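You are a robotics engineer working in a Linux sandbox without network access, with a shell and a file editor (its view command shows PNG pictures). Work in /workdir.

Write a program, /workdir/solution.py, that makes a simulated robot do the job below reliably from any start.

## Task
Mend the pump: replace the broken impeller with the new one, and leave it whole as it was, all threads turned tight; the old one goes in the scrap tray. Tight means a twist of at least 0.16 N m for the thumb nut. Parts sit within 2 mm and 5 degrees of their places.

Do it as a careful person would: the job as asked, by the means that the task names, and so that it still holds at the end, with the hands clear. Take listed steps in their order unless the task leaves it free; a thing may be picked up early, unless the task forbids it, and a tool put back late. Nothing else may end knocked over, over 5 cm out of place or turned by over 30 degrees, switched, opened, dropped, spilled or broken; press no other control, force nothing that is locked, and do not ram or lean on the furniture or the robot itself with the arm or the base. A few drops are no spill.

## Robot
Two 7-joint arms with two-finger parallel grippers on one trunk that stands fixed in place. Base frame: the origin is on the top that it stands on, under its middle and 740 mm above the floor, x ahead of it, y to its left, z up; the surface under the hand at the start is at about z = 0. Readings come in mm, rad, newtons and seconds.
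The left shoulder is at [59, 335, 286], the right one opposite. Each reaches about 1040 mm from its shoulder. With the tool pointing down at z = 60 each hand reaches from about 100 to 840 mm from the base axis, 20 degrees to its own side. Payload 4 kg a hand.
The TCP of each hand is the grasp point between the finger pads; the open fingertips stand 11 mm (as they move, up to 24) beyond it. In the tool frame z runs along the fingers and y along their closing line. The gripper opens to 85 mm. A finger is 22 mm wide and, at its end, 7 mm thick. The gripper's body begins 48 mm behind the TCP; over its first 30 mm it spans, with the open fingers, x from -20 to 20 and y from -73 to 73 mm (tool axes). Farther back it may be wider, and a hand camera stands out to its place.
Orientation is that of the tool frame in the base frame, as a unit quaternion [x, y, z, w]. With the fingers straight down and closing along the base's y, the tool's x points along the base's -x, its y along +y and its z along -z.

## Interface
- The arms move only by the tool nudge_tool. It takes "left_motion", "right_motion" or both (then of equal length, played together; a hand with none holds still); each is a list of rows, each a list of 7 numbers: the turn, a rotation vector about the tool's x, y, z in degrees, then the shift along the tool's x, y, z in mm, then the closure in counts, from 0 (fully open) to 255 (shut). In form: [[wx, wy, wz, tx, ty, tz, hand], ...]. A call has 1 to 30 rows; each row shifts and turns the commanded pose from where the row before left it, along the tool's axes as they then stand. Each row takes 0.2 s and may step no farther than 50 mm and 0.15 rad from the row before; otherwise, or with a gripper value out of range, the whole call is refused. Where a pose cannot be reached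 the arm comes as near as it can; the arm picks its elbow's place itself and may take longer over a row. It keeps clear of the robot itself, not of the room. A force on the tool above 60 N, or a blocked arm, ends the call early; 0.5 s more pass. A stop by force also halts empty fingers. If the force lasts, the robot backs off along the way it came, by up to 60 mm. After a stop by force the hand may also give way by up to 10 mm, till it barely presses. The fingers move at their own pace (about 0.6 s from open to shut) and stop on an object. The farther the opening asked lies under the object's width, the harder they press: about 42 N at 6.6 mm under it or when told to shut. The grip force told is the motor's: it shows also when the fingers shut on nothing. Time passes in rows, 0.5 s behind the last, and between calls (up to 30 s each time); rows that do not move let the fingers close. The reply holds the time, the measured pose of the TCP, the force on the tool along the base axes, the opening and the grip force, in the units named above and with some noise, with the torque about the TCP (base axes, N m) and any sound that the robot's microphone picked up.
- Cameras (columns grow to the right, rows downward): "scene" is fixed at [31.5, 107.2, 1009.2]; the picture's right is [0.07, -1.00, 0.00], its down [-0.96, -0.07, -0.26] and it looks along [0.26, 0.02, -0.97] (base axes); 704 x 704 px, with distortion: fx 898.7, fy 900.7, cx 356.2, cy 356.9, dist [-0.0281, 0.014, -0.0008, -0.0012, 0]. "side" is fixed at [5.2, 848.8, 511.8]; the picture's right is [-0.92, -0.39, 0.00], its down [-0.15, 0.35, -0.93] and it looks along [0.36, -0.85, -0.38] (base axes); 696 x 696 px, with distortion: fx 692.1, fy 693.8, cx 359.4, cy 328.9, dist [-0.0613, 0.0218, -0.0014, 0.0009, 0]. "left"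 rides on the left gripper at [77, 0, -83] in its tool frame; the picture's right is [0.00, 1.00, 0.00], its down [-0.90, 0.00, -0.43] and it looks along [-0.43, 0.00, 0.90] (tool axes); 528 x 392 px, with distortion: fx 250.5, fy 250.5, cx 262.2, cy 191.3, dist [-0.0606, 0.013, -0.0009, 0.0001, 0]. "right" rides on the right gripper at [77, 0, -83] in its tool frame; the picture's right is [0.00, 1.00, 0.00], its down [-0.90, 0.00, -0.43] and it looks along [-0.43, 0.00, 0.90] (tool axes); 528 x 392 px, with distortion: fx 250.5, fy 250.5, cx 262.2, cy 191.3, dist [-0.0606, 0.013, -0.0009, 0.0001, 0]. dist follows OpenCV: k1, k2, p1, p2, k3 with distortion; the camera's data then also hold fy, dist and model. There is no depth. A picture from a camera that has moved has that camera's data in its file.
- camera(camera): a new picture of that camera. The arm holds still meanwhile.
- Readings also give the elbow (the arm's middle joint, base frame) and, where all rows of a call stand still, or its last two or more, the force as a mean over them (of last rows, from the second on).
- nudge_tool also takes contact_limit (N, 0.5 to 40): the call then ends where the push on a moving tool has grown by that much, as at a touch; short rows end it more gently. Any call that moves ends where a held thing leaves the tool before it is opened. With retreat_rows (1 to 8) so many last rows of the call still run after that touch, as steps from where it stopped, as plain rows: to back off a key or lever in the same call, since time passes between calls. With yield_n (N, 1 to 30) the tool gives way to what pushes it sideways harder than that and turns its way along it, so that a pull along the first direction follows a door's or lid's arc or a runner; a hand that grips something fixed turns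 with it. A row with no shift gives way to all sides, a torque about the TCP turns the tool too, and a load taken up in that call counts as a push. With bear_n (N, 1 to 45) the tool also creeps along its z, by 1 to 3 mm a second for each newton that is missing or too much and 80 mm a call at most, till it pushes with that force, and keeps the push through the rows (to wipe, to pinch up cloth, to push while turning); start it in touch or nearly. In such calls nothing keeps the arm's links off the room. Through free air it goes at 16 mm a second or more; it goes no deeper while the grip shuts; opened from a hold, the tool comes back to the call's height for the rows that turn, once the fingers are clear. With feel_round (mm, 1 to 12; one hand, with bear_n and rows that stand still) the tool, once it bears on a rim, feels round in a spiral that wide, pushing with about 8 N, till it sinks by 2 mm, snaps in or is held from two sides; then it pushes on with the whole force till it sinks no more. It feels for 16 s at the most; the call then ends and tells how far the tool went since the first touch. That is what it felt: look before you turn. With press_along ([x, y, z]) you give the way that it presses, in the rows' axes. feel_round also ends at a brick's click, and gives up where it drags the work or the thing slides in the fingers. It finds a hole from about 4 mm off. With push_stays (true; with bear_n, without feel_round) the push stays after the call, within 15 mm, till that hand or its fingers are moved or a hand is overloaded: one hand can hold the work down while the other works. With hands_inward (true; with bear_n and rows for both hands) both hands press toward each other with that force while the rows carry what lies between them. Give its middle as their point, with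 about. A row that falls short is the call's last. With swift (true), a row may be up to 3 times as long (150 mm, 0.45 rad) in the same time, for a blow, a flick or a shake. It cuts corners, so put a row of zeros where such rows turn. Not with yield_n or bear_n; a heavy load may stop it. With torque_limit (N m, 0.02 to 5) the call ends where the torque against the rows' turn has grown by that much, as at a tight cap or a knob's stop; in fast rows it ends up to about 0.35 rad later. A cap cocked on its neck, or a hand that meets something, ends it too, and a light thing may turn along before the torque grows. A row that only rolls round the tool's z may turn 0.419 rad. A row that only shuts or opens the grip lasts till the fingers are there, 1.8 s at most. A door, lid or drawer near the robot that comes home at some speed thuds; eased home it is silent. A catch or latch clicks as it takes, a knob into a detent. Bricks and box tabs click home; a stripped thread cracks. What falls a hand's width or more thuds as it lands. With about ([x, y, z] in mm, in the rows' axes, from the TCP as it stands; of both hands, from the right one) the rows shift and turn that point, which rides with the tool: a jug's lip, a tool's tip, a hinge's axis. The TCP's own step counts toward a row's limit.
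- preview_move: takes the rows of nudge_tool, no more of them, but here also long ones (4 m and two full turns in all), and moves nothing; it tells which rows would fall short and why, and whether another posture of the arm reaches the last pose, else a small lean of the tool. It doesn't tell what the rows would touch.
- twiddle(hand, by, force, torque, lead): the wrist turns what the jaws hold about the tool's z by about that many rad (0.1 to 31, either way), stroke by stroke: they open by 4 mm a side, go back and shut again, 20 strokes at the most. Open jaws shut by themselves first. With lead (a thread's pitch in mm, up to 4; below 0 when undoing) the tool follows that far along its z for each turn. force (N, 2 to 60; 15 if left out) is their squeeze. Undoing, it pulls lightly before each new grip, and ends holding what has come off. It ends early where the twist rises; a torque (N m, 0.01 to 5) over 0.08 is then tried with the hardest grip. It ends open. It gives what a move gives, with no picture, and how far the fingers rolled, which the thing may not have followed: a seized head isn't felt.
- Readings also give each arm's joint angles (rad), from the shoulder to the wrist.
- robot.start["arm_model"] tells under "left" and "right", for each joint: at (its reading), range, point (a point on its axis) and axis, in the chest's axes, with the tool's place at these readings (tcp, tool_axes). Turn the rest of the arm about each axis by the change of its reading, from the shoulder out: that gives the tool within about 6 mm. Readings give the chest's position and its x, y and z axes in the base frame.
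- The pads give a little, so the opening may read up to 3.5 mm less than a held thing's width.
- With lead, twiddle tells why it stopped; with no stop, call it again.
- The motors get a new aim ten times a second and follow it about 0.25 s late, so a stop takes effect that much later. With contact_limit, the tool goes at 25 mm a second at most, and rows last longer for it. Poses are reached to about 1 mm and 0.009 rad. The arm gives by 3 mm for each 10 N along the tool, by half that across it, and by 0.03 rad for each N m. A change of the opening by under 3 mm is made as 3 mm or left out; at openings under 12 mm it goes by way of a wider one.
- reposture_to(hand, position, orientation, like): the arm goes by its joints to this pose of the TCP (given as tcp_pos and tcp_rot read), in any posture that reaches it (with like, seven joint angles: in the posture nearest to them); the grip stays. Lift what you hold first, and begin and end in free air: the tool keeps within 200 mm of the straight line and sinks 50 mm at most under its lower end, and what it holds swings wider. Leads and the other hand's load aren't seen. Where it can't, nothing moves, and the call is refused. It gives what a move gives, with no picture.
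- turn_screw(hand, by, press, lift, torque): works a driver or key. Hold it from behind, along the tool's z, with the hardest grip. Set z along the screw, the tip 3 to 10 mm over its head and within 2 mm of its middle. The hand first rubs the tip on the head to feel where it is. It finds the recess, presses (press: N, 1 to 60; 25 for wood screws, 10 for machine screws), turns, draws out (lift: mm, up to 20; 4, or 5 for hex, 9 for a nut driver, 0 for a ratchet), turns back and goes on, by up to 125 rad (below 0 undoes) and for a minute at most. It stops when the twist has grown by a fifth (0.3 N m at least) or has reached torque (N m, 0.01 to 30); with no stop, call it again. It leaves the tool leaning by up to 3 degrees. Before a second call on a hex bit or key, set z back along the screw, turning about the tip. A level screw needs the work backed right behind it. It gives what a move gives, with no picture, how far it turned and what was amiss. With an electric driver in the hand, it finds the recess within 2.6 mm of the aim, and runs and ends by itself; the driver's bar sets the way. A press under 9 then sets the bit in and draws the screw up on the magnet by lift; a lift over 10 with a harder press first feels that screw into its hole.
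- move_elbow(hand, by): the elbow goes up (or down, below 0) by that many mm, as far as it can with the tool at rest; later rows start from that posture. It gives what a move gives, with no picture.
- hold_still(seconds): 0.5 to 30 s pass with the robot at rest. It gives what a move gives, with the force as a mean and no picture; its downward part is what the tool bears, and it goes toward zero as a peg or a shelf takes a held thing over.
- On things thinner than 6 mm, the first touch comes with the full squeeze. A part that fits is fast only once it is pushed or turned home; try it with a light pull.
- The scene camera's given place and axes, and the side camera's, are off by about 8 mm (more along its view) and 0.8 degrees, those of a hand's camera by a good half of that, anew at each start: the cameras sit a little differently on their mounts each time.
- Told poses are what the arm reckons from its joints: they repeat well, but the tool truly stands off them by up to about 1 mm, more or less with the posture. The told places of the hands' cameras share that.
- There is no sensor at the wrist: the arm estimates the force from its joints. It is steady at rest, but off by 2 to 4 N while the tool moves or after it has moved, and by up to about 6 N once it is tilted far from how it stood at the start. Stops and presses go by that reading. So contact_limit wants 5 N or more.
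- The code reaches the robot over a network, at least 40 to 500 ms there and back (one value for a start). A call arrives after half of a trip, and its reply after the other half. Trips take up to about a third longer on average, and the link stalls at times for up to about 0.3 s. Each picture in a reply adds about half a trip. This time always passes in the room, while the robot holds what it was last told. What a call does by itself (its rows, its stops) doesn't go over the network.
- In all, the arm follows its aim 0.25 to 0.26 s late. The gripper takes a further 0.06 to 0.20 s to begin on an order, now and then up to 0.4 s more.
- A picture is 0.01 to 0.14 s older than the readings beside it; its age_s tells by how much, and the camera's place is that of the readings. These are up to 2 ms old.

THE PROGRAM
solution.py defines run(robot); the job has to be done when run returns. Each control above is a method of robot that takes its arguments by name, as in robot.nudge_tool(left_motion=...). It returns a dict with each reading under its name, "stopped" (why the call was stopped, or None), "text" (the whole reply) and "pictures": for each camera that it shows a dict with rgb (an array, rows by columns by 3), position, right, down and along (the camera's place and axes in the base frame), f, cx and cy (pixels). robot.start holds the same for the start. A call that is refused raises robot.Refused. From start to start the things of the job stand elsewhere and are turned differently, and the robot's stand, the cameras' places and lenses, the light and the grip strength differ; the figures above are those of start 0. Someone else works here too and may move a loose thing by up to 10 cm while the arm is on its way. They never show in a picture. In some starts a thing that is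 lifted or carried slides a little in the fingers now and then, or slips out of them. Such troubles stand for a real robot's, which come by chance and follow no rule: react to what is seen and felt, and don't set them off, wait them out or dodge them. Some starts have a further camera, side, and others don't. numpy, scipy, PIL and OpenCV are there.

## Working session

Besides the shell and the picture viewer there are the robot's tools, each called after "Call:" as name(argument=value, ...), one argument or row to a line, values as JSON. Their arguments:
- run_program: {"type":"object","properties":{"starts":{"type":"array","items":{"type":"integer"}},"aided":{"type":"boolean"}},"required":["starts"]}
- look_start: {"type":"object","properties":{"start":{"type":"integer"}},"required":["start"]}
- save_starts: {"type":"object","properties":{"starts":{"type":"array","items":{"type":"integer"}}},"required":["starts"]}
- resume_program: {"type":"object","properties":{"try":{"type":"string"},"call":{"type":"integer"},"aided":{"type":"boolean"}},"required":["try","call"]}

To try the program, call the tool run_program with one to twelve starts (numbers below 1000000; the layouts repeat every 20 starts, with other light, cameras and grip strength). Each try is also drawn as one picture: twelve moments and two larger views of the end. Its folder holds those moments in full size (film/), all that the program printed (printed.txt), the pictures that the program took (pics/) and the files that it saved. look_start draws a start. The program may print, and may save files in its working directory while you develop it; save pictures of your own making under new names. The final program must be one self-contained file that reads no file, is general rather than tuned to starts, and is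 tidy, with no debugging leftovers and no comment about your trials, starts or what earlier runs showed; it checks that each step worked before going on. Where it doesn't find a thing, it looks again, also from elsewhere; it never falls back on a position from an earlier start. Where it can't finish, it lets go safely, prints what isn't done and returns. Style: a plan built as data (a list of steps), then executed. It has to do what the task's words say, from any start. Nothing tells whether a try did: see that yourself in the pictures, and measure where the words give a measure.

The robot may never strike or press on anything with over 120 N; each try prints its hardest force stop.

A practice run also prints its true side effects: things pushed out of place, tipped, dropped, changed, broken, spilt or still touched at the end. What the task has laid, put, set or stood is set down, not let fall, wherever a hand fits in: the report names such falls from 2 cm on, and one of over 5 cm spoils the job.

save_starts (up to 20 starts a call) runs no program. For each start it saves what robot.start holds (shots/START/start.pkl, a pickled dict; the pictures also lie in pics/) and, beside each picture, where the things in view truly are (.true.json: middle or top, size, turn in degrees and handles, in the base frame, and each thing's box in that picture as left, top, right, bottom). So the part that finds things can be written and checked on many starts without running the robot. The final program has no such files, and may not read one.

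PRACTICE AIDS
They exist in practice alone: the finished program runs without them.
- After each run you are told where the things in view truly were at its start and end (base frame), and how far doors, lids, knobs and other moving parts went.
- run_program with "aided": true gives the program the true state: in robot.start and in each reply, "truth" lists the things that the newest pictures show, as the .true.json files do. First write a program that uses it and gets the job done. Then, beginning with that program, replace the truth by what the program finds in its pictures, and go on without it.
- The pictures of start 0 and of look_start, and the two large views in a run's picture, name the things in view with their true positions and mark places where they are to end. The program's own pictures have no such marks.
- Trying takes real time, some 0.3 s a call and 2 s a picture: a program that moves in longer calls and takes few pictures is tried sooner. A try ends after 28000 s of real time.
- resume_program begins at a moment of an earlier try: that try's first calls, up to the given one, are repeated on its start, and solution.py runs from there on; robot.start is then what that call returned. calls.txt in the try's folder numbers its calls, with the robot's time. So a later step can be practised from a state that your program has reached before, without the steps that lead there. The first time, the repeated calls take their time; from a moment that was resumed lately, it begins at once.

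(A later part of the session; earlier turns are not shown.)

```bash
cd /workdir && cat src/b_shapes.py && cat src/g_job.py
```

```text
# ---------------------------------------------------------------- what things look like

@dataclass(eq=False)
class Shape:
    colour: str
    pieces: list                                 # convex solids, as their corners
    holes: list = field(default_factory=list)    # rims of dark holes, as (x, y, z, radius)
    foot_holes: list = field(default_factory=list)   # those that are seen from below
    covers: list = field(default_factory=list)   # solids that hide part of the outline
    period: float = 0.0                          # turn after which it looks the same; 0 if round

    def solids(self, pose):
        return [pose(solid) for solid in self.pieces + self.covers]

    @property
    def middle(self):
        return self.pieces[0].mean(axis=0)

    def span(self, pose):
        """The heights of its lowest and its highest corner at this pose."""
        heights = np.concatenate(self.solids(pose))[:, 2]
        return heights.min(), heights.max()

    def least_turned(self, pose, yaw):
        """The upright pose that looks like this one and is turned least from a yaw."""
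        return Pose(pose.pos, yaw=yaw + (self.period and wrap(pose.yaw - yaw, self.period)))


# The pump's frame: the origin is on the table under its shaft, and x runs along the spout.
STUD_ANGLES = (60, 180, 300)
STUDS = [rot('z', angle) @ [51, 0, 0] for angle in STUD_ANGLES]
SPOUT = cylinder(11, 30, 70) @ rot('y', 90).T + [0, 0, 12]
EAR = prism([(30, -13.6), (56, -8.3), (60, -4), (60, 4), (56, 8.3), (30, 13.6)], 1.5, 3.3)
VANES = around(box((-22.8, 22.8), (-1.1, 1.1), (0, 14.8)), (0, 60, 120))

NUT = Shape('yellow', [cylinder(11.6, 8.8, 20.6), cylinder(7, 0, 8.8)], [(0, 0, 20.6, 3.1)], [(0, 0, 0, 3.1)])
CAP = Shape('red', [np.r_[cylinder(7.9, 0, 11), circle(7.4, 12.2)]], foot_holes=[(0, 0, 0, 3.1)])
TRAP = Shape('green', [cylinder(28.9, 0, 38.8)], [(0, 0, 38.8, 13.7)])
HOUSING = Shape('white', [cylinder(37.6, 0, 40.6), cylinder(16.2, 40.6, 60.6), SPOUT],
                [(0, 0, 60.6, 13.3)], period=360)
HOUSING_MOUTH = Shape('white', [cylinder(16.2, 59.6, 60.6)], HOUSING.holes)
RING = Shape('white', [cylinder(36.8, 1.5, 3.3), cylinder(20.5, 3.3, 14.7)] + around(EAR, STUD_ANGLES),
             [(0, 0, 14.7, 17.6)] + [(x, y, 3.2, 3.7) for x, y, _ in STUDS],
             [(0, 0, 1.5, 17.6)] + [(x, y, 1.5, 3.7) for x, y, _ in STUDS], period=120)
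IMPELLER = Shape('blue', [cylinder(22.9, 0, 2.2)] + VANES, [(0, 0, 15.7, 3.1)], [(0, 0, 0, 3.1)], period=60)
BROKEN_IMPELLER = Shape('tan', [cylinder(22.9, 0, 2.2), cylinder(8, 0, 15.7)], [(0, 0, 15.7, 3.1)], [(0, 0, 0, 3.1)])
TRAY = Shape('yellow', [np.concatenate([np.r_[circle(9.3, 0, (x, y)), circle(11.5, 21.5, (x, y))]
                                        for x in (-31, 31) for y in (-36.2, 36.2)])], period=180)
TRAY_WALLS = Shape('yellow', around(box((39, 42.5), (-47.7, 47.7), (0, 21.5)), (0, 180))
                   + around(box((-42.5, 42.5), (44.2, 47.7), (0, 21.5)), (0, 180)))
BOARD = Shape('wood', [box((-84.7, 84.7), (-69.8, 69.8), (4, 22))], period=180,
              covers=[cylinder(42, 18, 112), SPOUT + [0, 0, 66], box((-32, 32), (-62, -20), (18, 55))]
              + [cylinder(13, 60, 140, stud) for stud in STUDS])
BARE_PUMP = Shape('wood', BOARD.pieces + [cylinder(42, 18, 66), BOARD.covers[2]]
                  + [cylinder(5, 60, 126, stud) for stud in STUDS])
THREE_NUTS = Shape('yellow', [cylinder(11.6, 121.8, 133.6, stud) for stud in STUDS],
                   [(x, y, 133.6, 3.1) for x, y, _ in STUDS], period=120)


def fingertip(opening):
    """How far the fingertips stand beyond the TCP at this opening."""
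    return 10.8 + 0.925 * (np.sqrt(57.15 ** 2 - (37.6 - (85 - opening) / 2) ** 2) - 43.04)


def finger_solids(opening):
    """The fingers and their links as convex solids in the tool frame."""
    tip, half = fingertip(opening), opening / 2
    pad = box((-11, 11), (half, half + 8), (tip - 38, tip))
    knuckle = np.r_[box((-14, 14), (half + 6, half + 17), (tip - 19, tip - 19)),
                    box((-14, 14), (half + 3, half + 34), (tip - 56, tip - 50))]
    link = np.r_[box((-19, 19), (half + 10, half + 40), (tip - 60, tip - 45)),
                 box((-19, 19), (8, 66), (-75, -75))]
    palm = box((-22, 22), (-45, 45), (-75, -55))
    return [solid * [1, side, 1] for solid in (pad, knuckle, link) for side in (1, -1)] + [palm]


# ---------------------------------------------------------------- the parts

@dataclass
class Grip:
    width: float        # of the part, where the fingers take it
    opening: float      # of the fingers round it
    tips: float         # how far the fingertips stand from the part's foot
    jaws: tuple = tuple(range(0, 180, 15))   # directions across the part in which the fingers may close
    aside: float = 0    # how far to the left of that line they stand
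    leeway: float = 4   # by how much the width that they find may differ

    @property
    def hand_yaws(self):
        return np.add.outer(self.jaws, (90, 270)).ravel()


@dataclass(eq=False)
class Part:
    name: str
    shape: Shape
    seat: tuple         # its foot's place in the pump's frame
    mouth: float        # the height of its foot from which the pump guides it
    grip: Grip          # from its top
    foot_grip: Grip     # from its foot, should it have tumbled
    key: float = 15     # it fits again after this turn
    push: float = 6     # newtons that seat it
    slack: float = 2.2  # it has gone in if it comes this near to its seat


NUTS = [Part(f'thumb nut {number}', NUT, (x, y, 113), 121, Grip(24, 33, 5), Grip(14, 28, 7.5), slack=1.2)
        for number, (x, y, _) in enumerate(STUDS, 1)]
CLAMP_RING = Part('clamp ring', RING, (0, 0, 109), 127, Grip(41, 52, 4.8),
                  Grip(74, 85, 7, jaws=(90, 210, 330), aside=6.5), key=360)
PUMP_HOUSING = Part('housing', HOUSING, (0, 0, 66), 105, Grip(33, 44, 45),
                    Grip(75, 85, 38, jaws=(60, 90, 120)), key=360)
COIN_TRAP = Part('coin trap', TRAP, (0, 0, 66), 100, Grip(58, 68, 22, jaws=(30, 90, 150)),
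                 Grip(58, 70, 20), key=360)
LOCK_CAP = Part('lock cap', CAP, (0, 0, 87), 96, Grip(16, 27, 1.3), Grip(16, 27, 5.5), push=18)
OLD_IMPELLER = Part('broken impeller', BROKEN_IMPELLER, (0, 0, 71), 96, Grip(46, 52, 6.5, jaws=(120,), leeway=32),
                    Grip(46, 58, 5))
NEW_IMPELLER = Part('new impeller', IMPELLER, (0, 0, 71), 96, Grip(46, 52, 3, jaws=(0, 60, 120), leeway=8),
                    Grip(46, 58, 5), key=60, slack=9)
STACK = [CLAMP_RING, PUMP_HOUSING, COIN_TRAP, LOCK_CAP]
PARTS = [*NUTS, *STACK, OLD_IMPELLER, NEW_IMPELLER]

THREAD_TURNS = 6.15         # from where a nut catches to where it bears on the ring
SNUG, FIRM = 0.25, 0.45     # N m, as the wrist reads them
CARRY = 152                 # what travels at this height clears the pump
BOARD_TOP, TRAY_FLOOR = 22, 4
LOOKOUTS = [(400, -190, 320, 0, -20), (380, 110, 320, 0, -20), (270, -30, 320, 0, -20),
            (270, -230, 320, -90, -20), (240, 150, 320, -90, -20), (200, -90, 320, -90, -20)]
MEETING, MEETING_YAW = (400, -150, 410), 80     # where the hands meet, and the way from right to left
CREEP = [(10, 0), (-10, 0), (0, 10), (0, -10)]  # how far the pump may wander while its nuts are worked
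DRAG = 6                                        # how far it lags behind the hand that slides it
SECOND_TRIES = [(0, 0), (0, 0), (1.2, 0), (-1.2, 0), (0, 1.2), (0, -1.2), (2.2, 0), (-2.2, 0)]


def apart(first, second):
    """How much two poses differ, in mm or degrees."""
    return max(np.linalg.norm(first.xy - second.xy), abs(wrap(first.yaw - second.yaw)))


def upright(pose, z):
    return Pose([*pose.xy, z], yaw=pose.yaw)


def is_upright(pose):
    return pose.axes[2, 2] > np.cos(np.radians(6))


def in_reach(xy):
    from_shoulders = np.linalg.norm(np.abs(xy) - SHOULDER, axis=-1)
    return (np.abs(xy - np.array([255, -30])) < (235, 350)).all(axis=-1) & (from_shoulders > 120)


def proper_grasps(part, pose):
    """Stances that take a fallen part by its top if that is up, else by its foot: (grip, stances, merits)."""
    axis = pose.axes[:, 2]
    grip, inward, facing = (part.grip, -1, 0.78) if axis[2] > 0.33 else (part.foot_grip, 1, 0.22)
    lines = [pose.axes @ rot('z', jaw)[:, 0] for jaw in grip.jaws]
    if abs(axis[2]) < 0.87:
        lines = [np.cross(axis, (0, 0, 1))]
    stances, merits = [], []
    for line, turn, lean in product(lines, (90, 270), range(-30, 31, 5)):
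        yaw = np.degrees(np.arctan2(line[1], line[0])) + turn
        side, closing, along = attitude(yaw, lean).T
        z = grip.tips + grip.width / 2 * abs(closing @ axis) - inward * 11 * abs(side @ axis)
        tips = pose([0, 0, z]) + grip.aside * np.cross(axis, line) + 7.5 * (along - (along @ axis) * axis)
        tips[2] = max(tips[2], part.shape.span(pose)[0] - 1 + 11 * abs(side[2]))
        stances.append([*tips - fingertip(grip.width) * along, yaw, lean])
        merits.append(1.7 * abs(lean) - 40 * abs(closing @ axis) if inward * along @ axis > facing else -np.inf)
    return grip, np.array(stances), np.array(merits)


def rough_grasps(part, pose):
    """Stances that pinch a fallen part across its middle, just to move it: (grip, stances, merits)."""
    corners, middle = np.concatenate(part.shape.solids(pose)), pose(part.shape.middle)
    z = max(middle[2] - 9, corners[:, 2].min() + 2)
    stances, widths = [], []
    for yaw, lean in product(range(0, 360, 15), range(-40, 31, 10)):
        side, closing, along = attitude(yaw, lean).T
        across = (corners - middle) @ closing
        tips = np.r_[middle[:2] + 6 * along[:2], z + 11 * abs(side[2])] + (across.min() + across.max()) / 2 * closing
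        stances.append([*tips - fingertip(np.ptp(across)) * along, yaw, lean])
        widths.append(np.ptp(across))
    widths, opening = np.array(widths), min(max(widths) + 8, 85)
    merits = np.where(widths < opening - 7, -widths, -np.inf)
    return Grip(min(*widths, opening), opening, 0), np.array(stances), merits


class Eyes:
    """Looking and getting about: knows where things are, and keeps the hand clear of them."""

    def __init__(self, robot):
        self.robot = robot
        self.left, self.right = Arm(robot, 'left'), Arm(robot, 'right')
        self.arm = self.right                                   # the one at work
        self.lens, self.mat = Lens(), None
        self.bare = np.zeros(FLOOR.shape[:2], bool)
        self.pump = self.tray = None
        self.slid = np.zeros(2)                                 # how far the hand has slid the pump
        self.loose = {}                                         # part: its pose, if off the pump
        self.turns = {nut: THREAD_TURNS for nut in NUTS}        # how far each nut is screwed on
        self.held = self.grip = self.hold = None                # a part, its grip, its pose in the tool frame
        self.misses = 0                                         # grasps at a fallen part that failed in a row

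    # ------------------------------------------------------------ what is where

    def seat_of(self, part, z=None):
        if z is None:
            z = part.seat[2] + PITCH * (THREAD_TURNS - max(0, self.turns.get(part, THREAD_TURNS)))
        return self.pump * Pose([*part.seat[:2], z])

    def pose_of(self, part):
        if part is self.held:
            return self.arm.tool * self.hold
        return self.loose.get(part) or self.seat_of(part)

    def on_pump(self, part, within=10):
        return np.linalg.norm(self.pose_of(part).xy - self.seat_of(part).xy) < within

    def in_tray(self, part):
        return np.linalg.norm(self.pose_of(part).xy - self.tray.xy) < 28

    def ground(self, xy):
        """The height of what a thing that lies here rests on."""
        for pose, shape, z in ((self.pump, BOARD, BOARD_TOP), (self.tray, TRAY, TRAY_FLOOR)):
            if pose and (np.abs(pose.inverse()([*xy, 0])[:2]) < shape.pieces[0].max(axis=0)[:2]).all():
                return z
        return 0

    def room(self, less=(), more=()):
        things = [(self.pump, BOARD), (self.tray, TRAY_WALLS)]
        things += [(pose, part.shape) for part, pose in self.loose.items() if part is not self.held]
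        solids = [solid for pose, shape in things if pose and pose not in less for solid in shape.solids(pose)]
        return Room(self.bare, solids + list(more))

    def claim(self, shape, pose):
        """Take the ground under a known thing off the map of unknown clutter."""
        for piece in shape.pieces:
            self.bare |= footprint(pose(piece), grow=3) & (FLOOR[..., 0] < BACK)

    # ------------------------------------------------------------ getting about

    def travel(self, goal):
        """Go up, across and down to a stance, by way of the middle if the hand can't turn on the way."""
        arm, room = self.arm, self.room()
        if arm.wound_up:
            arm.swing([*MEETING, 120 * arm.outward, 0])
        here, goal = arm.stance, arm.unwound(goal)
        below = here[2] - self.held.shape.span(self.pose_of(self.held))[0] if self.held else 25
        up, over = (stance + UP * max(0, CARRY + below - stance[2]) for stance in (here, goal))
        middle = [290, np.clip((here[1] + goal[1]) / 2, -200, 100), max(up[2], over[2])]
        ways = [up, over], [up, np.r_[middle, here[3:]], np.r_[middle, goal[3:]], over]
        way = max(ways, key=lambda way: min(room.hand_gap(between(way)[:-1 or None], arm.width).min(initial=3), 3))
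        arm.move(*way, goal)
        if np.abs(arm.stance - goal).max() > 4:
            arm.settle(goal)

    def rate(self, stances, opening, room, margin=2):
        """How good each stance is; -inf where it is out of reach or the hand has no room."""
        gap = room.hand_gap(stances, opening)
        roll = np.abs(self.arm.wrist_roll(stances) + 14 * self.arm.outward)
        merit = np.minimum(gap, 18) - roll / 30 - 2 * np.abs(stances[:, 4])
        return np.where(self.arm.reaches(stances) & (gap > margin), merit, -np.inf)

    def look(self):
        arm = self.arm
        picture = self.robot.camera(camera=arm.side)['pictures'][arm.side]
        view = View(picture, self.lens, self.mat, [arm.tool(solid) for solid in finger_solids(arm.width)])
        if self.pump:
            self.bare |= bare_mat(view)
        return view

    def look_down(self, xy, z=225, yaw=-90):
        """A view from over a place, or from as near to that as the hand has room."""
        wish = np.array([*xy, z, yaw, 0])
        changes = product((0, -50), [0], range(0, 161, 40), range(-180, 180, 30), [0])
        stances = self.arm.unwound(wish + sorted(changes, key=lambda change: np.abs(change).sum()))
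        fine = self.arm.reaches(stances) & (self.room().hand_gap(stances, self.arm.width) > 15)
        self.travel(stances[fine][0] if fine.any() else LOOKOUTS[2])
        return self.look()

    def looks_around(self, xy):
        """Views from ever farther from a place."""
        yield self.look_down(xy, 225, self.arm.stance[3])
        yield self.look_down(xy, 260, self.arm.stance[3] + 120)
        for stance in sorted(LOOKOUTS, key=lambda stance: np.linalg.norm(stance[:2] - xy)):
            self.travel(stance)
            yield self.look()

    def past_hand(self, view):
        return view.behind(self.held.shape.solids(self.pose_of(self.held))) if self.held else view

    # ------------------------------------------------------------ finding things

    def survey(self):
        """Find the pump, measure the camera against it, and then find the tray and the new impeller."""
        self.pump, views, boards = None, [], []
        for stance in LOOKOUTS:
            self.travel(stance)
            views.append(self.look())
            self.mat = np.median([view.mat for view in views], axis=0)
            self.bare |= bare_mat(views[-1])
            boards += [fit([BOARD], found.pose, views[-1:], (30, 30, 15, 1, 1, 10))
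                       for found in search(BOARD, views[-1], 0, in_reach)[:2]]
            if len(views) >= 3 and any(found.support > 0.6 and found.count > 100 for found in boards):
                break
        else:
            raise Trouble('the pump is not to be seen')
        pump = upright(max(boards, key=lambda found: found.count * found.support).pose, 0)
        views = self.calibrate(pump, views)
        self.bare = np.any([bare_mat(view) for view in views], axis=0)
        self.claim(BOARD, self.pump)
        self.tray = self.seek('the tray', TRAY, self.pump.xy, views)
        self.loose[NEW_IMPELLER] = self.seek('the new impeller', IMPELLER, self.pump.xy, views)

    def calibrate(self, pump, far):
        near = [self.look_down(pump.xy + (0, aside), z, yaw)
                for aside, z, yaw in ((40, 220, -10), (-40, 250, -70), (40, 235, -130), (-30, 220, -190))]
        give, lens_give = (30, 30, 0, 0, 0, 10), (5, 5, 10, 0.5, 0.5, 0.5, 0.6)
        pump = match_outline(BOARD, pump, near[0], 40, range(-6, 7, 3))[1]
        pump = fit([BOARD], pump, near, give, (16, 10, 6), lens_give).pose
        pump = max((pump, pump.nudged(turn=(0, 0, 180))),
                   key=lambda pose: sum(match_outline(THREE_NUTS, pose, view, 12, [0])[0] for view in near))
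        pump = fit([BOARD, THREE_NUTS], pump, near, give, (12, 8, 5, 3), lens_give).pose
        pump = fit([BOARD, THREE_NUTS], pump, near + far, give, (6, 4, 3, 2, 2), lens_give).pose
        if min(fit([BOARD, THREE_NUTS], pump, [view], (0.5,) * 3 + (0,) * 3, (2,)).support for view in near) < 0.6:
            self.lens.adjust(np.zeros(7))
            raise Trouble('the views of the pump do not agree')
        self.pump = pump
        return far + near

    def seek(self, name, shape, near, views=(), taken=()):
        """Search for a thing in these views and then in new ones, starting near a place."""
        def candidates(view):
            for z in (0,) if shape in (BOARD, TRAY) else (0, BOARD_TOP, TRAY_FLOOR):
                def allowed(xy):
                    return (in_reach(xy) and (shape in (BOARD, TRAY) or self.ground(xy) == z)
                            and all(np.linalg.norm(xy - other) > 15 for other in taken))
                yield from (found for found in search(shape, view, z, allowed)
                            if found.support > 0.6 and allowed(found.pose.xy))

        for batch in chain([views], ([self.past_hand(view)] for view in self.looks_around(near))):
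            found = [found for view in batch for found in candidates(view)]
            if found:
                pose = max(found, key=lambda found: found.count * found.support ** 2).pose
                self.claim(shape, pose)
                return pose
        raise Trouble(f'{name} is not to be seen')

    def likely_places(self, part, alike):
        """Where the middle of a lost part may be: in its seat, where it was lost, or where views suggest."""
        if self.on_pump(part, within=40):
            yield self.seat_of(part)(part.shape.middle)
        yield self.loose[part](part.shape.middle)
        floor = FLOOR[::2, ::2][in_reach(FLOOR[::2, ::2, :2])]
        last, views = self.loose[part].xy, []
        odds = np.exp(-np.linalg.norm(floor[:, :2] - last, axis=1) / 400) * (1 + self.bare[cell_of(floor)]) / 2
        for view in self.looks_around(last):
            views.append(view.behind(alike))
            vote, place = likeliest_place(part.shape, views, floor, odds)
            if vote > 0.04:
                yield place
                odds[np.linalg.norm(floor[:, :2] - place[:2], axis=1) < 30] = 0

    def locate(self, part):
        """The pose of a part that may lie any way up, from three close views."""
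        things = [(other.shape, self.pose_of(other)) for other in PARTS if other is not part] + [(TRAY, self.tray)]
        alike = [solid for shape, pose in things if shape.colour == part.shape.colour for solid in shape.solids(pose)]
        for place in self.likely_places(part, alike):
            for _ in range(2):
                hiding = [solid for solid in alike if part in NUTS or solid[:, 2].max() > place[2]]
                views = [self.look_down(place[:2], place[2] + 95, yaw).behind(hiding) for yaw in (-30, -130, -230)]
                at_seat = np.linalg.norm(place - self.seat_of(part)(part.shape.middle)) < 15
                found = fit_any_way(part.shape, place, views, part.seat[2] if at_seat else 0)
                aimed, place = place, found.pose(part.shape.middle)
                if found.support < 0.33 or np.linalg.norm(place - aimed) < 15 or not in_reach(place[:2]):
                    break
            if found.support > 0.47 and found.count > 60:
                return found.pose
        raise Trouble(f'the {part.name} is not to be seen')

    def find_again(self, name, shape, before, view, taken=()):
        """Seek a thing that a view fails to show: (its pose, whether it has stayed put).

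        If it has, the view was just a poor one, and the hand goes back to where it was.
        """
        stance = self.arm.stance
        pose = shape.least_turned(self.seek(name, shape, before.xy, [view], taken), before.yaw)
        if apart(before, pose) > 2.5:
            return pose, False
        if self.arm.stance is not stance:
            self.travel(stance + UP * 40)
            self.arm.lower(stance, push=8, climb=5)
        return before, True

    def sight_pump(self, view):
        """Measure the pump in this view, or else find it again. Tells whether it was where expected."""
        view = self.past_hand(view)
        found = fit([BOARD], upright(self.pump, 0), [view], (2, 2, 0.4, 0, 0, 1.5), (6, 3, 2, 2))
        if found.support > 0.6 and found.count > 60:
            self.pump = upright(found.pose, 0)
            return True
        self.pump, stayed = self.find_again('the pump', BOARD, self.pump, view)
        return stayed

    def sight(self, part, view):
        """Measure a part in this view, or else find it again. Tells whether it was where expected."""
        if part not in self.loose:
            return self.sight_pump(view)
        found = settle_on(part.shape, self.loose[part], view, 14)
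        if found and found.support > 0.55:
            self.loose[part] = found.pose
            return True
        others = [pose.xy for other, pose in self.loose.items() if other is not part]
        self.loose[part], stayed = self.find_again(f'the {part.name}', part.shape, self.loose[part], view, others)
        return stayed

    def sight_tray(self, view):
        view = self.past_hand(view)
        found = settle_on(TRAY, self.tray, view, 10)
        if found and found.support > 0.5 and found.count > 40:
            self.tray = found.pose
            return True
        self.tray, stayed = self.find_again('the tray', TRAY, self.tray, view)
        return stayed

    def pump_lifted(self, part, view):
        """Whether the pump has come up with a part that is being drawn off it."""
        fits = [fit([BOARD], self.pump.nudged((0, 0, rise)), [self.past_hand(view)], (3, 3, 5, 2, 2, 2), (8, 4, 2))
                for rise in (0, 8, 16)]
        return max(fits, key=lambda found: found.count).pose([*part.seat[:2], 0])[2] > 5

    def housing_lifted(self, view):
        """Whether the housing has come up with the clamp ring."""
        pose = self.pose_of(CLAMP_RING).nudged(np.subtract(PUMP_HOUSING.seat, CLAMP_RING.seat))
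        return fit([HOUSING_MOUTH], pose, [view], (1, 1, 2, 0, 0, 0), (4, 2, 2)).support > 0.3

    def above_seat(self, part, view, heights=(0,)):
        """How far above its seat the view shows a part on the pump; None if it is not seen there."""
        if not self.sight_pump(view):
            return None
        seat = self.seat_of(part, part.seat[2])
        found = max((fit([part.shape], seat.nudged((0, 0, height)), [view], (0.5, 0.5, 2, 0, 0, 0), (4, 2, 2))
                     for height in heights), key=lambda found: found.count)
        there = found.support > 0.3 and np.linalg.norm(found.pose.xy - seat.xy) < 2
        return found.pose.pos[2] - part.seat[2] if there else None
```

```bash
cd /workdir && sed -n 1,290p src/h_hands.py
```

```text
class Job(Eyes):
    """The steps of the repair. Each can be tried again from wherever it was left."""

    def get_ready(self):
        middle = np.r_[self.right.shoulder[:2] + (320, 100), 410, self.right.stance[3:]]
        for arm, goal in ((self.left, self.left.rest), (self.right, middle)):
            arm.move(arm.stance + (goal - arm.stance) * (0.15, 0.15, 0.6, 0, 0), goal, climb=25)
        self.right.swing([*MEETING, -90, 0])

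    # ------------------------------------------------------------ taking hold

    def grasps(self, part, pose, yaws, lean=0):
        """Stances that hold a part which stands at this pose."""
        yaws = np.asarray(yaws, float)
        leans = np.full(len(yaws), float(lean))
        tips = pose([0, 0, part.grip.tips + 11 * abs(np.sin(np.radians(lean)))])
        return self.arm.unwound(np.c_[tips - fingertip(part.grip.width) * attitude(yaws, leans)[..., 2], yaws, leans])

    def best_grasp(self, part, for_seat=False):
        """The best way to take a part; with for_seat, one in which it can also be put in its place."""
        pose = self.pose_of(part)
        if not is_upright(pose):
            return None
        yaws = pose.yaw + part.grip.hand_yaws
        room = self.room(less=[pose, self.pump] if self.on_pump(part) else [pose])
        slants = [(0, 0)]
        if not (self.on_pump(part) or for_seat):
            slants = product(range(-24, 25, 12), range(-30, 31, 5))
        options = [(skew, self.grasps(part, pose, yaws + skew, lean)) for skew, lean in slants]
        stances = np.concatenate([stances for _, stances in options])
        merit = np.concatenate([self.rate(stances, part.grip.opening, room) - abs(skew) for skew, stances in options])
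        if for_seat:
            seat, room = self.seat_of(part), self.room(less=[self.pump])
            merit += [self.rate(self.grasps(part, seat, yaw + seat.yaw - pose.yaw + np.arange(0, 360, part.key)),
                                part.grip.opening, room).max() for yaw in yaws]
        return stances[merit.argmax()] if np.isfinite(merit).any() else None

    def reach_for(self, part, choose):
        """Bring the open fingers round a part, in the grasp that choose gives, looking twice on the way."""
        arm = self.arm
        for _ in range(5):
            grasp, planned = choose(), self.pose_of(part)
            if grasp is None:
                return False
            on_part, above = planned.inverse() * tool_of(grasp), part.shape.span(Pose())[1] - part.grip.tips
            if abs(arm.width - part.grip.opening) > 3:
                self.travel(arm.stance + UP * max(0, CARRY + 25 - arm.stance[2]))
                arm.open(part.grip.opening)
            self.travel(grasp + UP * 95)
            for rise in (above + 10, None):
                if not self.sight(part, self.look()) or apart(planned, self.pose_of(part)) > 6:
                    break
                grasp = arm.unwound(stance_of(self.pose_of(part) * on_part))
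                if rise:
                    arm.move(grasp + UP * (rise + 35))
                    arm.lower(grasp + UP * rise, push=8, climb=5)
            else:
                arm.settle(grasp + UP * (above + 4))
                if arm.lower(grasp) > 3.5:
                    raise Trouble(f'the fingers do not go round the {part.name}')
                return True
        raise Trouble(f'the {part.name} does not stay put')

    def take_hold(self, part, grip):
        """Note how the part that the fingers are shut on sits in them."""
        if abs(self.arm.width - grip.width) > grip.leeway:
            raise Trouble(f'the fingers have not got the {part.name}')
        pose = self.pose_of(part)
        found = fit([part.shape], pose, [self.look()], (2, 2, 0.2, 0, 0, 0.7 * bool(part.shape.period)))
        self.held, self.grip = part, grip
        self.hold = self.arm.tool.inverse() * (found.pose if found.support > 0.4 else pose)

    def check_hold(self, view):
        """See how far the held part has slid in the fingers; tells the height of its foot."""
        shape, pose = self.held.shape, self.pose_of(self.held)
        give = (0, 0, 2, 0, 0, 0.5 * bool(shape.period))
        found = max((fit([shape], pose.nudged((0, 0, -slide)), [view], give, (3, 2))
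                     for slide in (0, 3, 6, 9, -3)), key=lambda found: found.count)
        if found.support > 0.4 and abs(found.pose.pos[2] - pose.pos[2]) > 2.3:
            self.hold = self.arm.tool.inverse() * found.pose
        return self.pose_of(self.held).pos[2]

    def pick(self, part, for_seat=False):
        """Take a part and lift it clear; False if there is no such grasp."""
        if not self.reach_for(part, lambda: self.best_grasp(part, for_seat)):
            return False
        if part is LOCK_CAP and part not in self.loose:     # held still, it would snap home again
            self.arm.snatch()
            self.loose[part] = self.seat_of(part).nudged((0, 0, 6.5))
        else:
            self.arm.shut()
        self.take_hold(part, part.grip)
        self.lift()
        return True

    def lift(self):
        """Raise the held part clear of the pump or the ground; if it sticks on the pump, leave it there."""
        arm, part = self.arm, self.held
        pose, start = self.pose_of(part), arm.stance
        self.loose[part] = pose
        if not self.on_pump(part):
            return arm.move(start + UP * 5, climb=4)
        arm.move(start + UP * max(0, part.mouth + 12 - pose.pos[2]), climb=4)
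        view = self.look()
        if self.pump_lifted(part, view) or part is CLAMP_RING and self.housing_lifted(view):
            arm.lower(start - UP * 10, push=12)
            del self.loose[part]
            self.let_go()
            raise Trouble(f'the {part.name} sticks on the pump')

    # ------------------------------------------------------------ setting down

    def holding_at(self, pose):
        """The stance that brings the held part to this pose."""
        return self.arm.unwound(stance_of(pose * self.hold.inverse()))

    def free_place(self):
        """A pose on the bare mat, near the pump, with room for the held part and the hand.

        It is upright if the part is held by its top, and else as the part hangs.
        """
        part, opening = self.held, self.grip.opening
        hanging = Pose(yaw=self.pose_of(part).yaw) if self.grip is part.grip else Pose(axes=self.pose_of(part).axes)
        hanging.pos[2] = max(0, -part.shape.span(hanging)[0])
        kept = [pose(cylinder(60, 0, 20)) for other, pose in self.loose.items()
                if other is NEW_IMPELLER and other is not part]
        room = self.room(more=kept + TRAY.solids(self.tray))
        places = FLOOR[::4, ::4].reshape(-1, 3)
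        places = places[(places[:, 0] > 110) & (places[:, 0] < BACK - 30) & (np.abs(places[:, 1] + 40) < 290)]
        for arm, clear in ((self.right, 280), (self.left, 210)):
            places = places[np.linalg.norm((places - arm.shoulder)[:, :2], axis=1) > clear]
        options = []
        for yaw in range(0, 360, 30):
            pose = Pose(yaw=yaw) * hanging
            now = self.holding_at(pose)
            if is_upright(pose):
                later = min(self.grasps(part, pose, part.grip.hand_yaws + pose.yaw),
                            key=lambda grasp: abs(wrap(grasp[3] - now[3])))
            else:
                _, stances, merit = proper_grasps(part, pose)
                later = stances[np.argmax(merit - stances[:, 4])]
            now, later = (self.arm.unwound(grasp + np.pad(places, ((0, 0), (0, 2)))) for grasp in (now, later))
            gap = room.solids_gap(part.shape.solids(pose), places)
            merit = (np.where(gap > 8, np.minimum(gap, 22), -np.inf)
                     + (self.rate(now, opening, room) + self.rate(later, opening, room)) / 2
                     - np.linalg.norm(places - self.pump.pos, axis=1) / 15
                     - np.abs(now[:, 3] - self.arm.stance[3]) / 60)
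            options.append((merit.max(), pose.nudged(places[merit.argmax()])))
        merit, pose = max(options, key=lambda option: option[0])
        if not np.isfinite(merit):
            raise Trouble(f'there is no room for the {part.name}')
        return pose

    def set_down(self, pose):
        """Stand the held part at a pose, by touch, and see that it stands there."""
        arm, part = self.arm, self.held
        self.travel(self.holding_at(pose) + UP * 65)
        self.check_hold(self.look())
        arm.lower(self.holding_at(pose) + UP * 12, push=8, climb=5)
        arm.lower(self.holding_at(pose) - UP * 5)
        if self.check_hold(self.look()) > pose.pos[2] + 10:
            self.bare &= ~footprint(pose(part.shape.pieces[0]), grow=6)
            raise Trouble(f'something is under the {part.name}')
        self.loose[part] = upright(self.pose_of(part), self.ground(pose.xy))
        self.let_go()
        arm.move(arm.stance + UP * 50)
        if not self.sight(part, self.look()):
            raise Trouble(f'the {part.name} did not stay where it was set down')

    def let_go(self):
        """Open the fingers and raise them clear of the part."""
        top = self.held.shape.span(self.pose_of(self.held))[1]
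        self.held = None
        self.arm.open(self.grip.opening)
        self.arm.move(self.arm.stance + UP * (top + fingertip(self.grip.width) + 8 - self.arm.stance[2]), climb=6)

    # ------------------------------------------------------------ putting in place

    def fetch(self, part):
        """Take a part so that it can go on the pump; if it lies badly for that, move it first."""
        for _ in range(2):
            if self.pick(part, for_seat=True):
                return
            if not self.pick(part):
                break
            self.set_down(self.free_place())
        raise Trouble(f'the hand cannot get at the {part.name}')

    def line_up(self, part, turn):
        """Hold the part just above its place, measuring both afresh on the way."""
        for _ in range(4):
            for z in (CARRY, part.mouth + 10):
                goal = self.holding_at(self.seat_of(part, z).nudged(turn=(0, 0, turn)))
                if z == CARRY:
                    self.travel(goal)
                else:
                    self.arm.lower(goal, push=8, climb=5)
                view = self.look()
                self.check_hold(view)
                if not self.sight_pump(view):
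                    break
            else:
                return
        raise Trouble('the pump does not stay put')

    def guide_in(self, part, depth, turn):
        """Bring the held part down its place until its foot rests at this height."""
        arm = self.arm
        for aside in SECOND_TRIES:
            self.line_up(part, turn)
            shift = np.r_[arm.tool.axes[:2, :2] @ aside, 0]
            above, below = (self.holding_at(self.seat_of(part, z).nudged(shift, (0, 0, turn)))
                            for z in (part.mouth + 4, depth - 2 - part.push / 2))
            arm.settle(above)
            arm.lower(below, part.push)
            if -2.5 < self.check_hold(self.look()) - depth < part.slack:
                del self.loose[part]
                return
            self.lift()
        raise Trouble(f'the {part.name} does not go in')

    def check_seat(self, part):
        for view in islice(self.looks_around(self.pump.xy), 3):
            height = self.above_seat(part, view)
            if height is not None and abs(height) < 3.5:
                return
        self.loose[part] = self.seat_of(part)
        raise Trouble(f'the {part.name} is not seen in its place')

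    def check_spout(self):
        view = self.look_down(self.pump.xy, yaw=self.pump.yaw + 180)
        found = self.sight_pump(view) and settle_on(HOUSING, self.seat_of(PUMP_HOUSING), view, 4)
        if not found:
            raise Trouble('the spout is not to be seen')
        if abs(wrap(found.pose.yaw - self.pump.yaw)) > 3:
            self.loose[PUMP_HOUSING] = found.pose
            raise Trouble('the spout does not point as it did')

    def take_off(self, part):
        if part not in self.loose:
            self.check_seat(part)
        if not self.pick(part):
            raise Trouble(f'the hand cannot get at the {part.name}')
        self.set_down(self.free_place())

    def tipped(self, pose, lean):
        """A pose of the held part tipped about the fingers' closing line, its lowest corner as high as its foot was."""
        tipped = pose.nudged(turn=lean * (pose * self.hold.inverse()).axes[:, 1])
        return tipped.nudged((0, 0, pose.pos[2] - self.held.shape.span(tipped)[0]))

    def scrap(self, part):
        if not self.pick(part):
            if self.in_tray(part):
                return
            raise Trouble(f'the hand cannot get at the {part.name}')
        for _ in range(4):
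            poses = [self.tipped(Pose([*self.tray.xy, TRAY_FLOOR], yaw=yaw), lean)
                     for yaw, lean in product(range(0, 360, 15), range(-30, 31, 5))]
            stances = np.array([self.holding_at(pose) for pose in poses])
            askew = np.abs(wrap(stances[:, 3] - self.tray.yaw, 180))    # the fingers open along the tray
            merit = self.rate(stances, part.grip.opening, self.room(less=[self.tray])) - np.maximum(askew - 30, 0)
            if not np.isfinite(merit).any():
                raise Trouble('the hand cannot get at the tray')
            pose = poses[merit.argmax()]
            self.travel(self.holding_at(pose) + UP * 100)
            if self.sight_tray(self.look()) and np.linalg.norm(self.tray.xy - pose.xy) < 5:
                return self.set_down(pose)
        raise Trouble('the tray does not stay put')

    def put_on(self, part):
        if part in self.loose:
            self.fetch(part)
            turns = np.arange(0, 360, part.key)
            stances = np.array([self.holding_at(self.seat_of(part).nudged(turn=(0, 0, turn))) for turn in turns])
            merit = self.rate(stances, part.grip.opening, self.room(less=[self.pump]))
            merit -= np.abs(stances[:, 3] - self.arm.stance[3]) / 60
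            self.guide_in(part, part.seat[2], turns[merit.argmax()])
            self.let_go()
        self.check_seat(part)
        if part is PUMP_HOUSING:
            self.check_spout()

    # ------------------------------------------------------------ the thumb nuts

    def free_yaws(self, part, room, margin, shift=(0, 0)):
        """The longest run of yaws, 3 degrees apart, at which the hand has room on a seated part, shifted so."""
        stances = self.grasps(part, self.seat_of(part).nudged((*shift, 0)), np.arange(0, 360, 3))
        stances = stances[np.argsort(stances[:, 3])]
        runs, count = ndimage.label(self.arm.reaches(stances) & (room.hand_gap(stances, part.grip.opening) > margin))
        return max((stances[runs == run, 3] for run in range(1, count + 1)), key=len, default=[])
```

```bash
cd /workdir && sed -n 290,555p src/h_hands.py
```

```text
        return max((stances[runs == run, 3] for run in range(1, count + 1)), key=len, default=[])

    def stroke_range(self, nut):
        """The least and the greatest yaw between which the hand has room to turn on a nut."""
        room = self.room(less=[self.pump])
        for margin in (5, 1, -3, -12):
            yaws = self.free_yaws(nut, room, margin)
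            if len(yaws) > 10:
                spare = max(0, yaws[-1] - yaws[0] - 200) / 2
                return yaws[0] + spare, yaws[-1] - spare
        raise Trouble(f'the hand has no room to turn {nut.name}')

    def nut_grasp(self, nut, end):
        """The stance round a nut on its stud, at one end of the hand's range."""
        return self.grasps(nut, self.seat_of(nut), [self.stroke_range(nut)[end]])[0]

    def reach_for_nut(self, nut, end):
        self.reach_for(nut, lambda: self.nut_grasp(nut, end))

    def centre_on(self, nut):
        """Follow a nut with the open fingers: many strokes make the pump creep."""
        if not self.sight_pump(self.look()):
            raise Trouble('the pump has moved')
        self.arm.settle(self.grasps(nut, self.seat_of(nut), [self.arm.stance[3]])[0])

    def run_nut(self, nut, turns):
        """Turn a nut on by so many turns (below 0: off), or till it is firm. Ends holding it."""
        arm = self.arm
        low, high = self.stroke_range(nut)
        strokes = int(abs(360 * turns) / (high - low)) + 1
        angle = 360 * turns / strokes
        for stroke in range(1, strokes + 1):
            arm.shut()
            if abs(arm.width - nut.grip.width) > nut.grip.leeway:
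                raise Trouble(f'the fingers have not got {nut.name}')
            before = arm.stance[3]
            press = 1.2 if turns > 0 and self.turns[nut] < 1 else 0
            arm.roll(angle, PITCH, press, torque_limit=FIRM if turns > 0 else 2 * FIRM)
            self.turns[nut] += (before - arm.stance[3]) / 360
            if arm.stopped and turns < 0:
                raise Trouble(f'{nut.name} does not turn')
            if arm.stopped or stroke == strokes:
                return
            arm.open(nut.grip.opening)
            arm.roll(-angle, press=-press)
            if stroke % 7 == 0:
                self.centre_on(nut)

    def unscrew(self, nut):
        if nut in self.loose:
            return self.take_off(nut)
        self.reach_for_nut(nut, end=0)
        self.run_nut(nut, -max(self.turns[nut] + 0.4, 1))
        self.turns[nut] = 0
        self.take_hold(nut, nut.grip)
        self.lift()
        self.set_down(self.free_place())

    def screw_on(self, nut):
        if nut in self.loose:
            self.turns[nut] = 0
            self.fetch(nut)
            turn = self.stroke_range(nut)[1] - self.holding_at(self.seat_of(nut))[3]
            self.guide_in(nut, self.seat_of(nut).pos[2], turn)
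            self.held = None
        else:
            self.reach_for_nut(nut, end=1)
        self.run_nut(nut, max(THREAD_TURNS - 0.25 - self.turns[nut], 0.1))
        self.arm.open(nut.grip.opening)
        height = self.above_seat(nut, self.look(), heights=(0, 3, 6))
        if height is None:
            self.check_seat(nut)
        elif height > 3:
            self.turns[nut] = max(0, THREAD_TURNS - height / PITCH)
            raise Trouble(f'{nut.name} has not run down')

    def tighten(self, nut):
        """Turn a nut till the wrist feels it snug, then on with the hardest grip till it is firm."""
        self.reach_for_nut(nut, end=1)
        low, high = self.stroke_range(nut)
        span = min(high - low, 85)
        for _ in range(int(1300 / span)):
            snug = self.arm.twiddle(span, SNUG)
            self.arm.move(self.nut_grasp(nut, end=1))
            if snug:
                self.run_nut(nut, 0.3)
                self.turns[nut] = THREAD_TURNS
                return self.arm.open(nut.grip.opening)
        raise Trouble(f'{nut.name} does not get tight')

    # ------------------------------------------------------------ shifting the pump

    def make_room(self):
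        """If the hand has too little room on the pump, slide that as short a way as will give it more."""
        room = self.room(less=[self.pump])
        for shift in np.array(sorted(product(range(-70, 71, 10), repeat=2), key=np.linalg.norm)):
            yaws = (self.free_yaws(part, room, 5, shift + creep) for part in (*NUTS, NEW_IMPELLER) for creep in CREEP)
            if (not shift.any() or self.can_slide(shift, room)) and all(len(run) > 20 for run in yaws):
                return self.slide_pump(shift)

    def put_back(self):
        if self.can_slide(-self.slid, self.room(less=[self.pump])):
            self.slide_pump(-self.slid)

    def can_slide(self, shift, room):
        board = self.pump(BOARD.pieces[0])
        return room.floor_gap(np.r_[board, board + (*shift, 0)]) > 3

    def sliding_grasp(self, shift):
        """A grasp of the clamp ring, between the nuts, that has room both before and after this shift."""
        here = self.grasps(CLAMP_RING, self.seat_of(CLAMP_RING), self.pump.yaw + np.arange(0, 360, 60))
        there, room = here + np.r_[shift, 0, 0, 0], self.room(less=[self.pump])
        merit = sum(self.rate(stances, CLAMP_RING.grip.opening, room) for stances in (here, there))
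        return here[merit.argmax()] if np.isfinite(merit).any() else None

    def slide_pump(self, shift):
        arm, length = self.arm, np.linalg.norm(shift)
        if length < 8:
            return
        if not self.reach_for(CLAMP_RING, lambda: self.sliding_grasp(shift)):
            raise Trouble('the hand cannot get at the pump')
        arm.shut()
        start, before = arm.stance, self.pump.xy
        arm.move(start + np.r_[shift * (1 + DRAG / length), 0, 0, 0], contact_limit=30)
        self.pump = self.pump.nudged((*(arm.stance - start)[:2], 0))
        arm.open(CLAMP_RING.grip.opening)
        self.sight_pump(self.look())
        self.slid += self.pump.xy - before
        if np.linalg.norm(self.pump.xy - before - shift) > 8:
            raise Trouble('the pump has not followed the hand')

    # ------------------------------------------------------------ ending

    def check_scrap(self, part):
        self.sight_tray(self.look_down(self.tray.xy))
        self.sight(part, self.look())
        if not self.in_tray(part):
            self.scrap(part)

    def stand_clear(self):
        self.travel(LOOKOUTS[2])

    # ------------------------------------------------------------ after trouble

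    def recover(self, part=None):
        """Get the hands free, and the part of the step that failed into its seat or onto its foot."""
        self.free_hands()
        if part in self.loose:
            self.stand_up(part)

    def free_hands(self):
        """Put down what is held, or note where it was lost; leave the right hand at work, open and lifted."""
        arm, part = self.arm, self.held
        if part and not arm.gripping:
            self.loose[part] = upright(self.pose_of(part), self.ground(self.pose_of(part).xy))
            self.held = None
        if arm.closure == SHUT and not self.held:
            arm.open(min(max(arm.width + 8, 30), 85))
        if abs(arm.stance[4]) > 45:
            arm.move(np.r_[arm.stance[:4], 0])
            arm.swing([*MEETING, 120 * arm.outward, 0])
        if self.held:
            self.lift()
            pose = self.free_place()
            self.travel(self.holding_at(pose) + UP * 45)
            arm.lower(self.holding_at(pose) - UP * 5, climb=3)
            self.loose[part] = self.pose_of(part)
            self.let_go()
        arm.move(arm.stance + UP * max(0, CARRY + 25 - arm.stance[2]), climb=8)
        if arm is self.left:
            arm.swing(arm.rest)
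            self.arm = self.right
        self.right.swing([*MEETING, -90, 0])

    def give_up(self):
        """Put down right here whatever the hand still holds."""
        if self.held and self.arm.gripping:
            self.arm.lower(self.arm.stance - UP * self.arm.stance[2], climb=4)
            self.let_go()
        self.free_hands()

    def stand_up(self, part):
        """Find a part and handle it till it stands upright where the hand can get at it, or in its place."""
        for _ in range(4):
            before = self.loose[part]
            pose = self.loose[part] = self.locate(part)
            if is_upright(pose):
                if abs(pose.pos[2] - self.ground(pose.xy)) < 2.5 and self.ground(pose.xy) < BOARD_TOP:
                    yaw = before.yaw + 45 * (part is OLD_IMPELLER)      # try other vanes than the last time
                    self.loose[part] = part.shape.least_turned(upright(pose, self.ground(pose.xy)), yaw)
                    if part is OLD_IMPELLER and self.in_tray(part) or self.best_grasp(part) is not None:
                        return
                elif self.sight_pump(self.look()) and self.in_seat(part, pose):
                    del self.loose[part]
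                    return
            self.gather(part)
            if self.grip is part.foot_grip and abs(self.hold.axes[1, 2]) < 0.11:
                self.hand_over()
            self.free_hands()
        raise Trouble(f'the {part.name} does not come to stand')

    def in_seat(self, part, pose):
        seat = self.seat_of(part)
        turned = part.shape.period and abs(wrap(pose.yaw - seat.yaw, part.shape.period))
        return np.linalg.norm(pose.pos - seat.pos) < 3 and turned < 2.5

    def gather(self, part):
        """Take a part as it lies: properly, or anyhow if there is no room for that or it has just failed."""
        arm, pose = self.arm, self.loose[part]
        others = [solid for other in PARTS if other is not part for solid in other.shape.solids(self.pose_of(other))]
        room = self.room(less=[pose, self.pump], more=BARE_PUMP.solids(self.pump) + others)
        kinds = (rough_grasps, proper_grasps) if self.misses % 2 else (proper_grasps, rough_grasps)
        for grasps, margin in zip((*kinds, rough_grasps), (-3, -3, -16)):      # last, feeling its way among things
            grip, stances, merit = grasps(part, pose)
            stances = arm.unwound(stances)
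            merit += self.rate(stances, grip.opening, room, margin)
            if np.isfinite(merit).any():
                break
        else:
            raise Trouble(f'the hand cannot get at the {part.name}')
        grasp = stances[merit.argmax()]
        above = grasp + UP * (part.shape.span(pose)[1] + fingertip(grip.width) + 10 - grasp[2])
        arm.open(grip.opening)
        self.misses += 1
        self.travel(above + UP * (LEAFLET_TOP - above[2]))
        if arm.lower(above, push=10, climb=5) > 5:
            raise Trouble(f'something is in the way to the {part.name}')
        arm.settle(above)
        arm.lower(grasp)
        arm.shut()
        if grasps is rough_grasps:
            grip.width = arm.width
        self.take_hold(part, grip)
        self.lift()
        self.misses = 0

    def hand_over(self):
        """Pass a part that the right hand has by its foot over to the left hand."""
        part, left, right = self.held, self.left, self.right
        side, _, along = self.hold.axes[:, 2]
        slant = np.degrees(np.arctan2(side, along))
        yaw, lean = (MEETING_YAW - 180, slant - 90) if slant > -30 else (MEETING_YAW - 360, slant + 90)
        right.swing([*MEETING, yaw, 0])
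        self.check_hold(self.look())
        right.move(np.r_[MEETING, yaw, lean])
        pose = self.pose_of(part)
        axis = pose.axes[:, 2]
        tips = max(part.grip.tips, part.foot_grip.tips + 2)
        grasp = np.r_[pose([0, 0, tips + fingertip(part.grip.width)]),
                      np.degrees([np.arctan2(axis[1], axis[0]) + np.pi, np.arccos(axis[2])])]
        ready, near = (grasp + gap * np.r_[axis, 0, 0] for gap in (70, 22))
        left.open(min(part.grip.width + 14, 85))
        try:
            left.move(np.r_[ready[:3] + 60 * axis, 230, 0], ready)
            left.settle(near)
            left.move(grasp, contact_limit=8)
            left.shut()
        except Trouble:
            left.open(part.grip.opening)
            left.draw_back()
            raise
        right.open(self.grip.opening)
        self.arm, self.grip, self.hold = left, part.grip, left.tool.inverse() * pose
        right.draw_back()
```

```bash
cd /workdir && cat sh.sh key.sh mont.py; ls runs/072_start298/pics | grep png | wc -l; ls runs/072_start298/pics | grep png | tr '\n' ' '; awk '$2>500 && $2<720' runs/072_start298/calls.txt | awk '{printf "%s:%s:%s ", $1,$2,$4}' | cut -c1-4000
```

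```text
#!/bin/bash
# sh.sh RUN from-call n-lines [width]
awk -v a=$2 '{n=substr($2,2)+0; if(n>=a) print}' runs/$1/trace.txt | sed -E 's/ +/ /g' | grep -v -E "None views|settle off|sight_pump|lift fit" | cut -d' ' -f3- | cut -c1-${4:-190} | head -$3
#!/bin/bash
./sh.sh $1 ${2:-0} 2000 230| grep -E "ANYWAY|TROUBLE|HOLD|lower short|HANDOVER|DROP" | sed -E 's/ place=\[[^]]*\]//; s/ q=\[.*//; s/ L \[.*//' | cut -c1-${4:-140} | head -${3:-14}
import sys,cv2,numpy as np
def mont(ims,cols,out,scale=1.0,labels=None):
    ims=[cv2.imread(i) if isinstance(i,str) else i for i in ims]
    ims=[cv2.resize(i,None,fx=scale,fy=scale,interpolation=cv2.INTER_AREA if scale<1 else cv2.INTER_CUBIC) for i in ims]
    h=max(i.shape[0] for i in ims); w=max(i.shape[1] for i in ims)
    rows=(len(ims)+cols-1)//cols
    M=np.zeros((rows*h,cols*w,3),np.uint8)
    for k,i in enumerate(ims):
        i=i.copy()
        if labels: cv2.putText(i,str(labels[k]),(4,16),cv2.FONT_HERSHEY_SIMPLEX,0.55,(0,255,255),2)
        M[k//cols*h:k//cols*h+i.shape[0],k%cols*w:k%cols*w+i.shape[1]]=i
    cv2.imwrite(out,M)
if __name__=='__main__':
    out=sys.argv[1]; cols=int(sys.argv[2]); sc=float(sys.argv[3]); f=sys.argv[4:]
    mont(f,cols,out,sc,[x.split('/')[-1][:-4] for x in f])
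165
000_left.png 000_right.png 000_scene.png 000_side.png 008_right.png 011_right.png 013_right.png 016_right.png 018_right.png 021_right.png 023_right.png 028_right.png 032_right.png 079_right.png 104_right.png 106_right.png 109_right.png 113_right.png 117_right.png 120_right.png 123_right.png 162_right.png 186_right.png 188_right.png 191_right.png 195_right.png 199_right.png 201_right.png 204_right.png 242_right.png 264_right.png 266_right.png 268_right.png 273_right.png 277_right.png 279_right.png 283_right.png 286_right.png 293_right.png 295_right.png 303_right.png 305_right.png 307_right.png 310_right.png 313_right.png 315_right.png 326_right.png 340_right.png 342_right.png 344_right.png 347_right.png 350_right.png 355_right.png 358_right.png 362_right.png 366_right.png 368_right.png 372_right.png 375_right.png 383_right.png 385_right.png 387_right.png 391_right.png 395_right.png 397_right.png 401_right.png 404_right.png 411_right.png 414_right.png 416_right.png 420_right.png 424_right.png 426_right.png 430_right.png 433_right.png 437_right.png 439_right.png 441_right.png 446_right.png 450_right.png 454_right.png 457_right.png 462_right.png 464_right.png 466_right.png 468_right.png 472_right.png 476_right.png 478_right.png 482_right.png 489_right.png 492_right.png 494_right.png 498_right.png 502_right.png 506_right.png 509_right.png 513_right.png 516_right.png 518_right.png 524_right.png 528_right.png 532_right.png 535_right.png 542_right.png 545_right.png 547_right.png 551_right.png 555_right.png 560_right.png 563_right.png 567_right.png 570_right.png 572_right.png 576_right.png 580_right.png 582_right.png 586_right.png 589_right.png 593_right.png 597_right.png 599_right.png 606_right.png 610_right.png 614_right.png 617_right.png 624_right.png 627_right.png 629_right.png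 636_right.png 667_right.png 685_right.png 687_right.png 690_right.png 694_right.png 697_right.png 699_right.png 706_right.png 736_right.png 755_right.png 757_right.png 760_right.png 764_right.png 767_right.png 769_right.png 774_right.png 804_right.png 825_right.png 827_right.png 830_right.png 842_right.png 845_right.png 858_right.png 861_right.png 870_right.png 874_right.png 886_right.png 889_right.png 898_right.png 901_right.png 910_right.png 912_right.png 914_right.png 917_right.png 918_right.png 195:504.9:nudge_tool 196:506.1:nudge_tool 197:511.5:nudge_tool 198:512.7:nudge_tool 199:518.1:nudge_tool 200:519.1:nudge_tool 201:524.5:nudge_tool 202:524.6:camera 203:525.5:nudge_tool 204:526.7:nudge_tool 205:532.0:nudge_tool 206:533.5:nudge_tool 207:538.9:nudge_tool 208:539.9:nudge_tool 209:545.2:nudge_tool 210:546.2:nudge_tool 211:551.7:nudge_tool 212:552.7:nudge_tool 213:558.0:nudge_tool 214:559.0:nudge_tool 215:564.4:nudge_tool 216:565.4:nudge_tool 217:570.9:nudge_tool 218:571.9:nudge_tool 219:577.2:nudge_tool 220:578.4:nudge_tool 221:583.8:nudge_tool 222:584.0:camera 223:585.4:nudge_tool 224:585.5:camera 225:589.6:nudge_tool 226:589.6:camera 227:592.7:nudge_tool 228:595.2:nudge_tool 229:596.5:nudge_tool 230:596.6:camera 231:597.7:nudge_tool 232:599.1:nudge_tool 233:600.5:nudge_tool 234:600.6:camera 235:603.4:nudge_tool 236:603.5:camera 237:604.9:nudge_tool 238:605.9:nudge_tool 239:608.5:nudge_tool 240:608.6:camera 241:609.8:nudge_tool 242:612.0:nudge_tool 243:612.1:camera 244:613.2:nudge_tool 245:614.0:nudge_tool 246:614.8:nudge_tool 247:615.6:nudge_tool 248:617.6:nudge_tool 249:618.8:nudge_tool 250:618.9:camera 251:621.2:nudge_tool 252:621.3:camera 253:623.5:nudge_tool 254:624.6:nudge_tool 255:625.5:nudge_tool 256:628.2:nudge_tool 257:630.1:reposture_to 258:635.5:nudge_tool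 259:635.6:camera 260:641.3:nudge_tool 261:641.5:camera 262:647.2:nudge_tool 263:647.3:camera 264:658.7:nudge_tool 265:660.5:nudge_tool 266:660.6:camera 267:665.9:nudge_tool 268:666.0:camera 269:671.4:nudge_tool 270:671.5:camera 271:677.4:nudge_tool 272:680.7:nudge_tool 273:687.3:nudge_tool 274:690.1:nudge_tool 275:690.9:nudge_tool 276:691.7:nudge_tool 277:692.5:nudge_tool 278:693.2:nudge_tool 279:696.9:nudge_tool 280:698.4:nudge_tool 281:698.5:camera 282:699.6:nudge_tool 283:700.6:nudge_tool 284:708.2:nudge_tool 285:710.1:nudge_tool 286:714.2:nudge_tool 287:715.3:nudge_tool 288:716.3:nudge_tool 289:717.5:nudge_tool 
```

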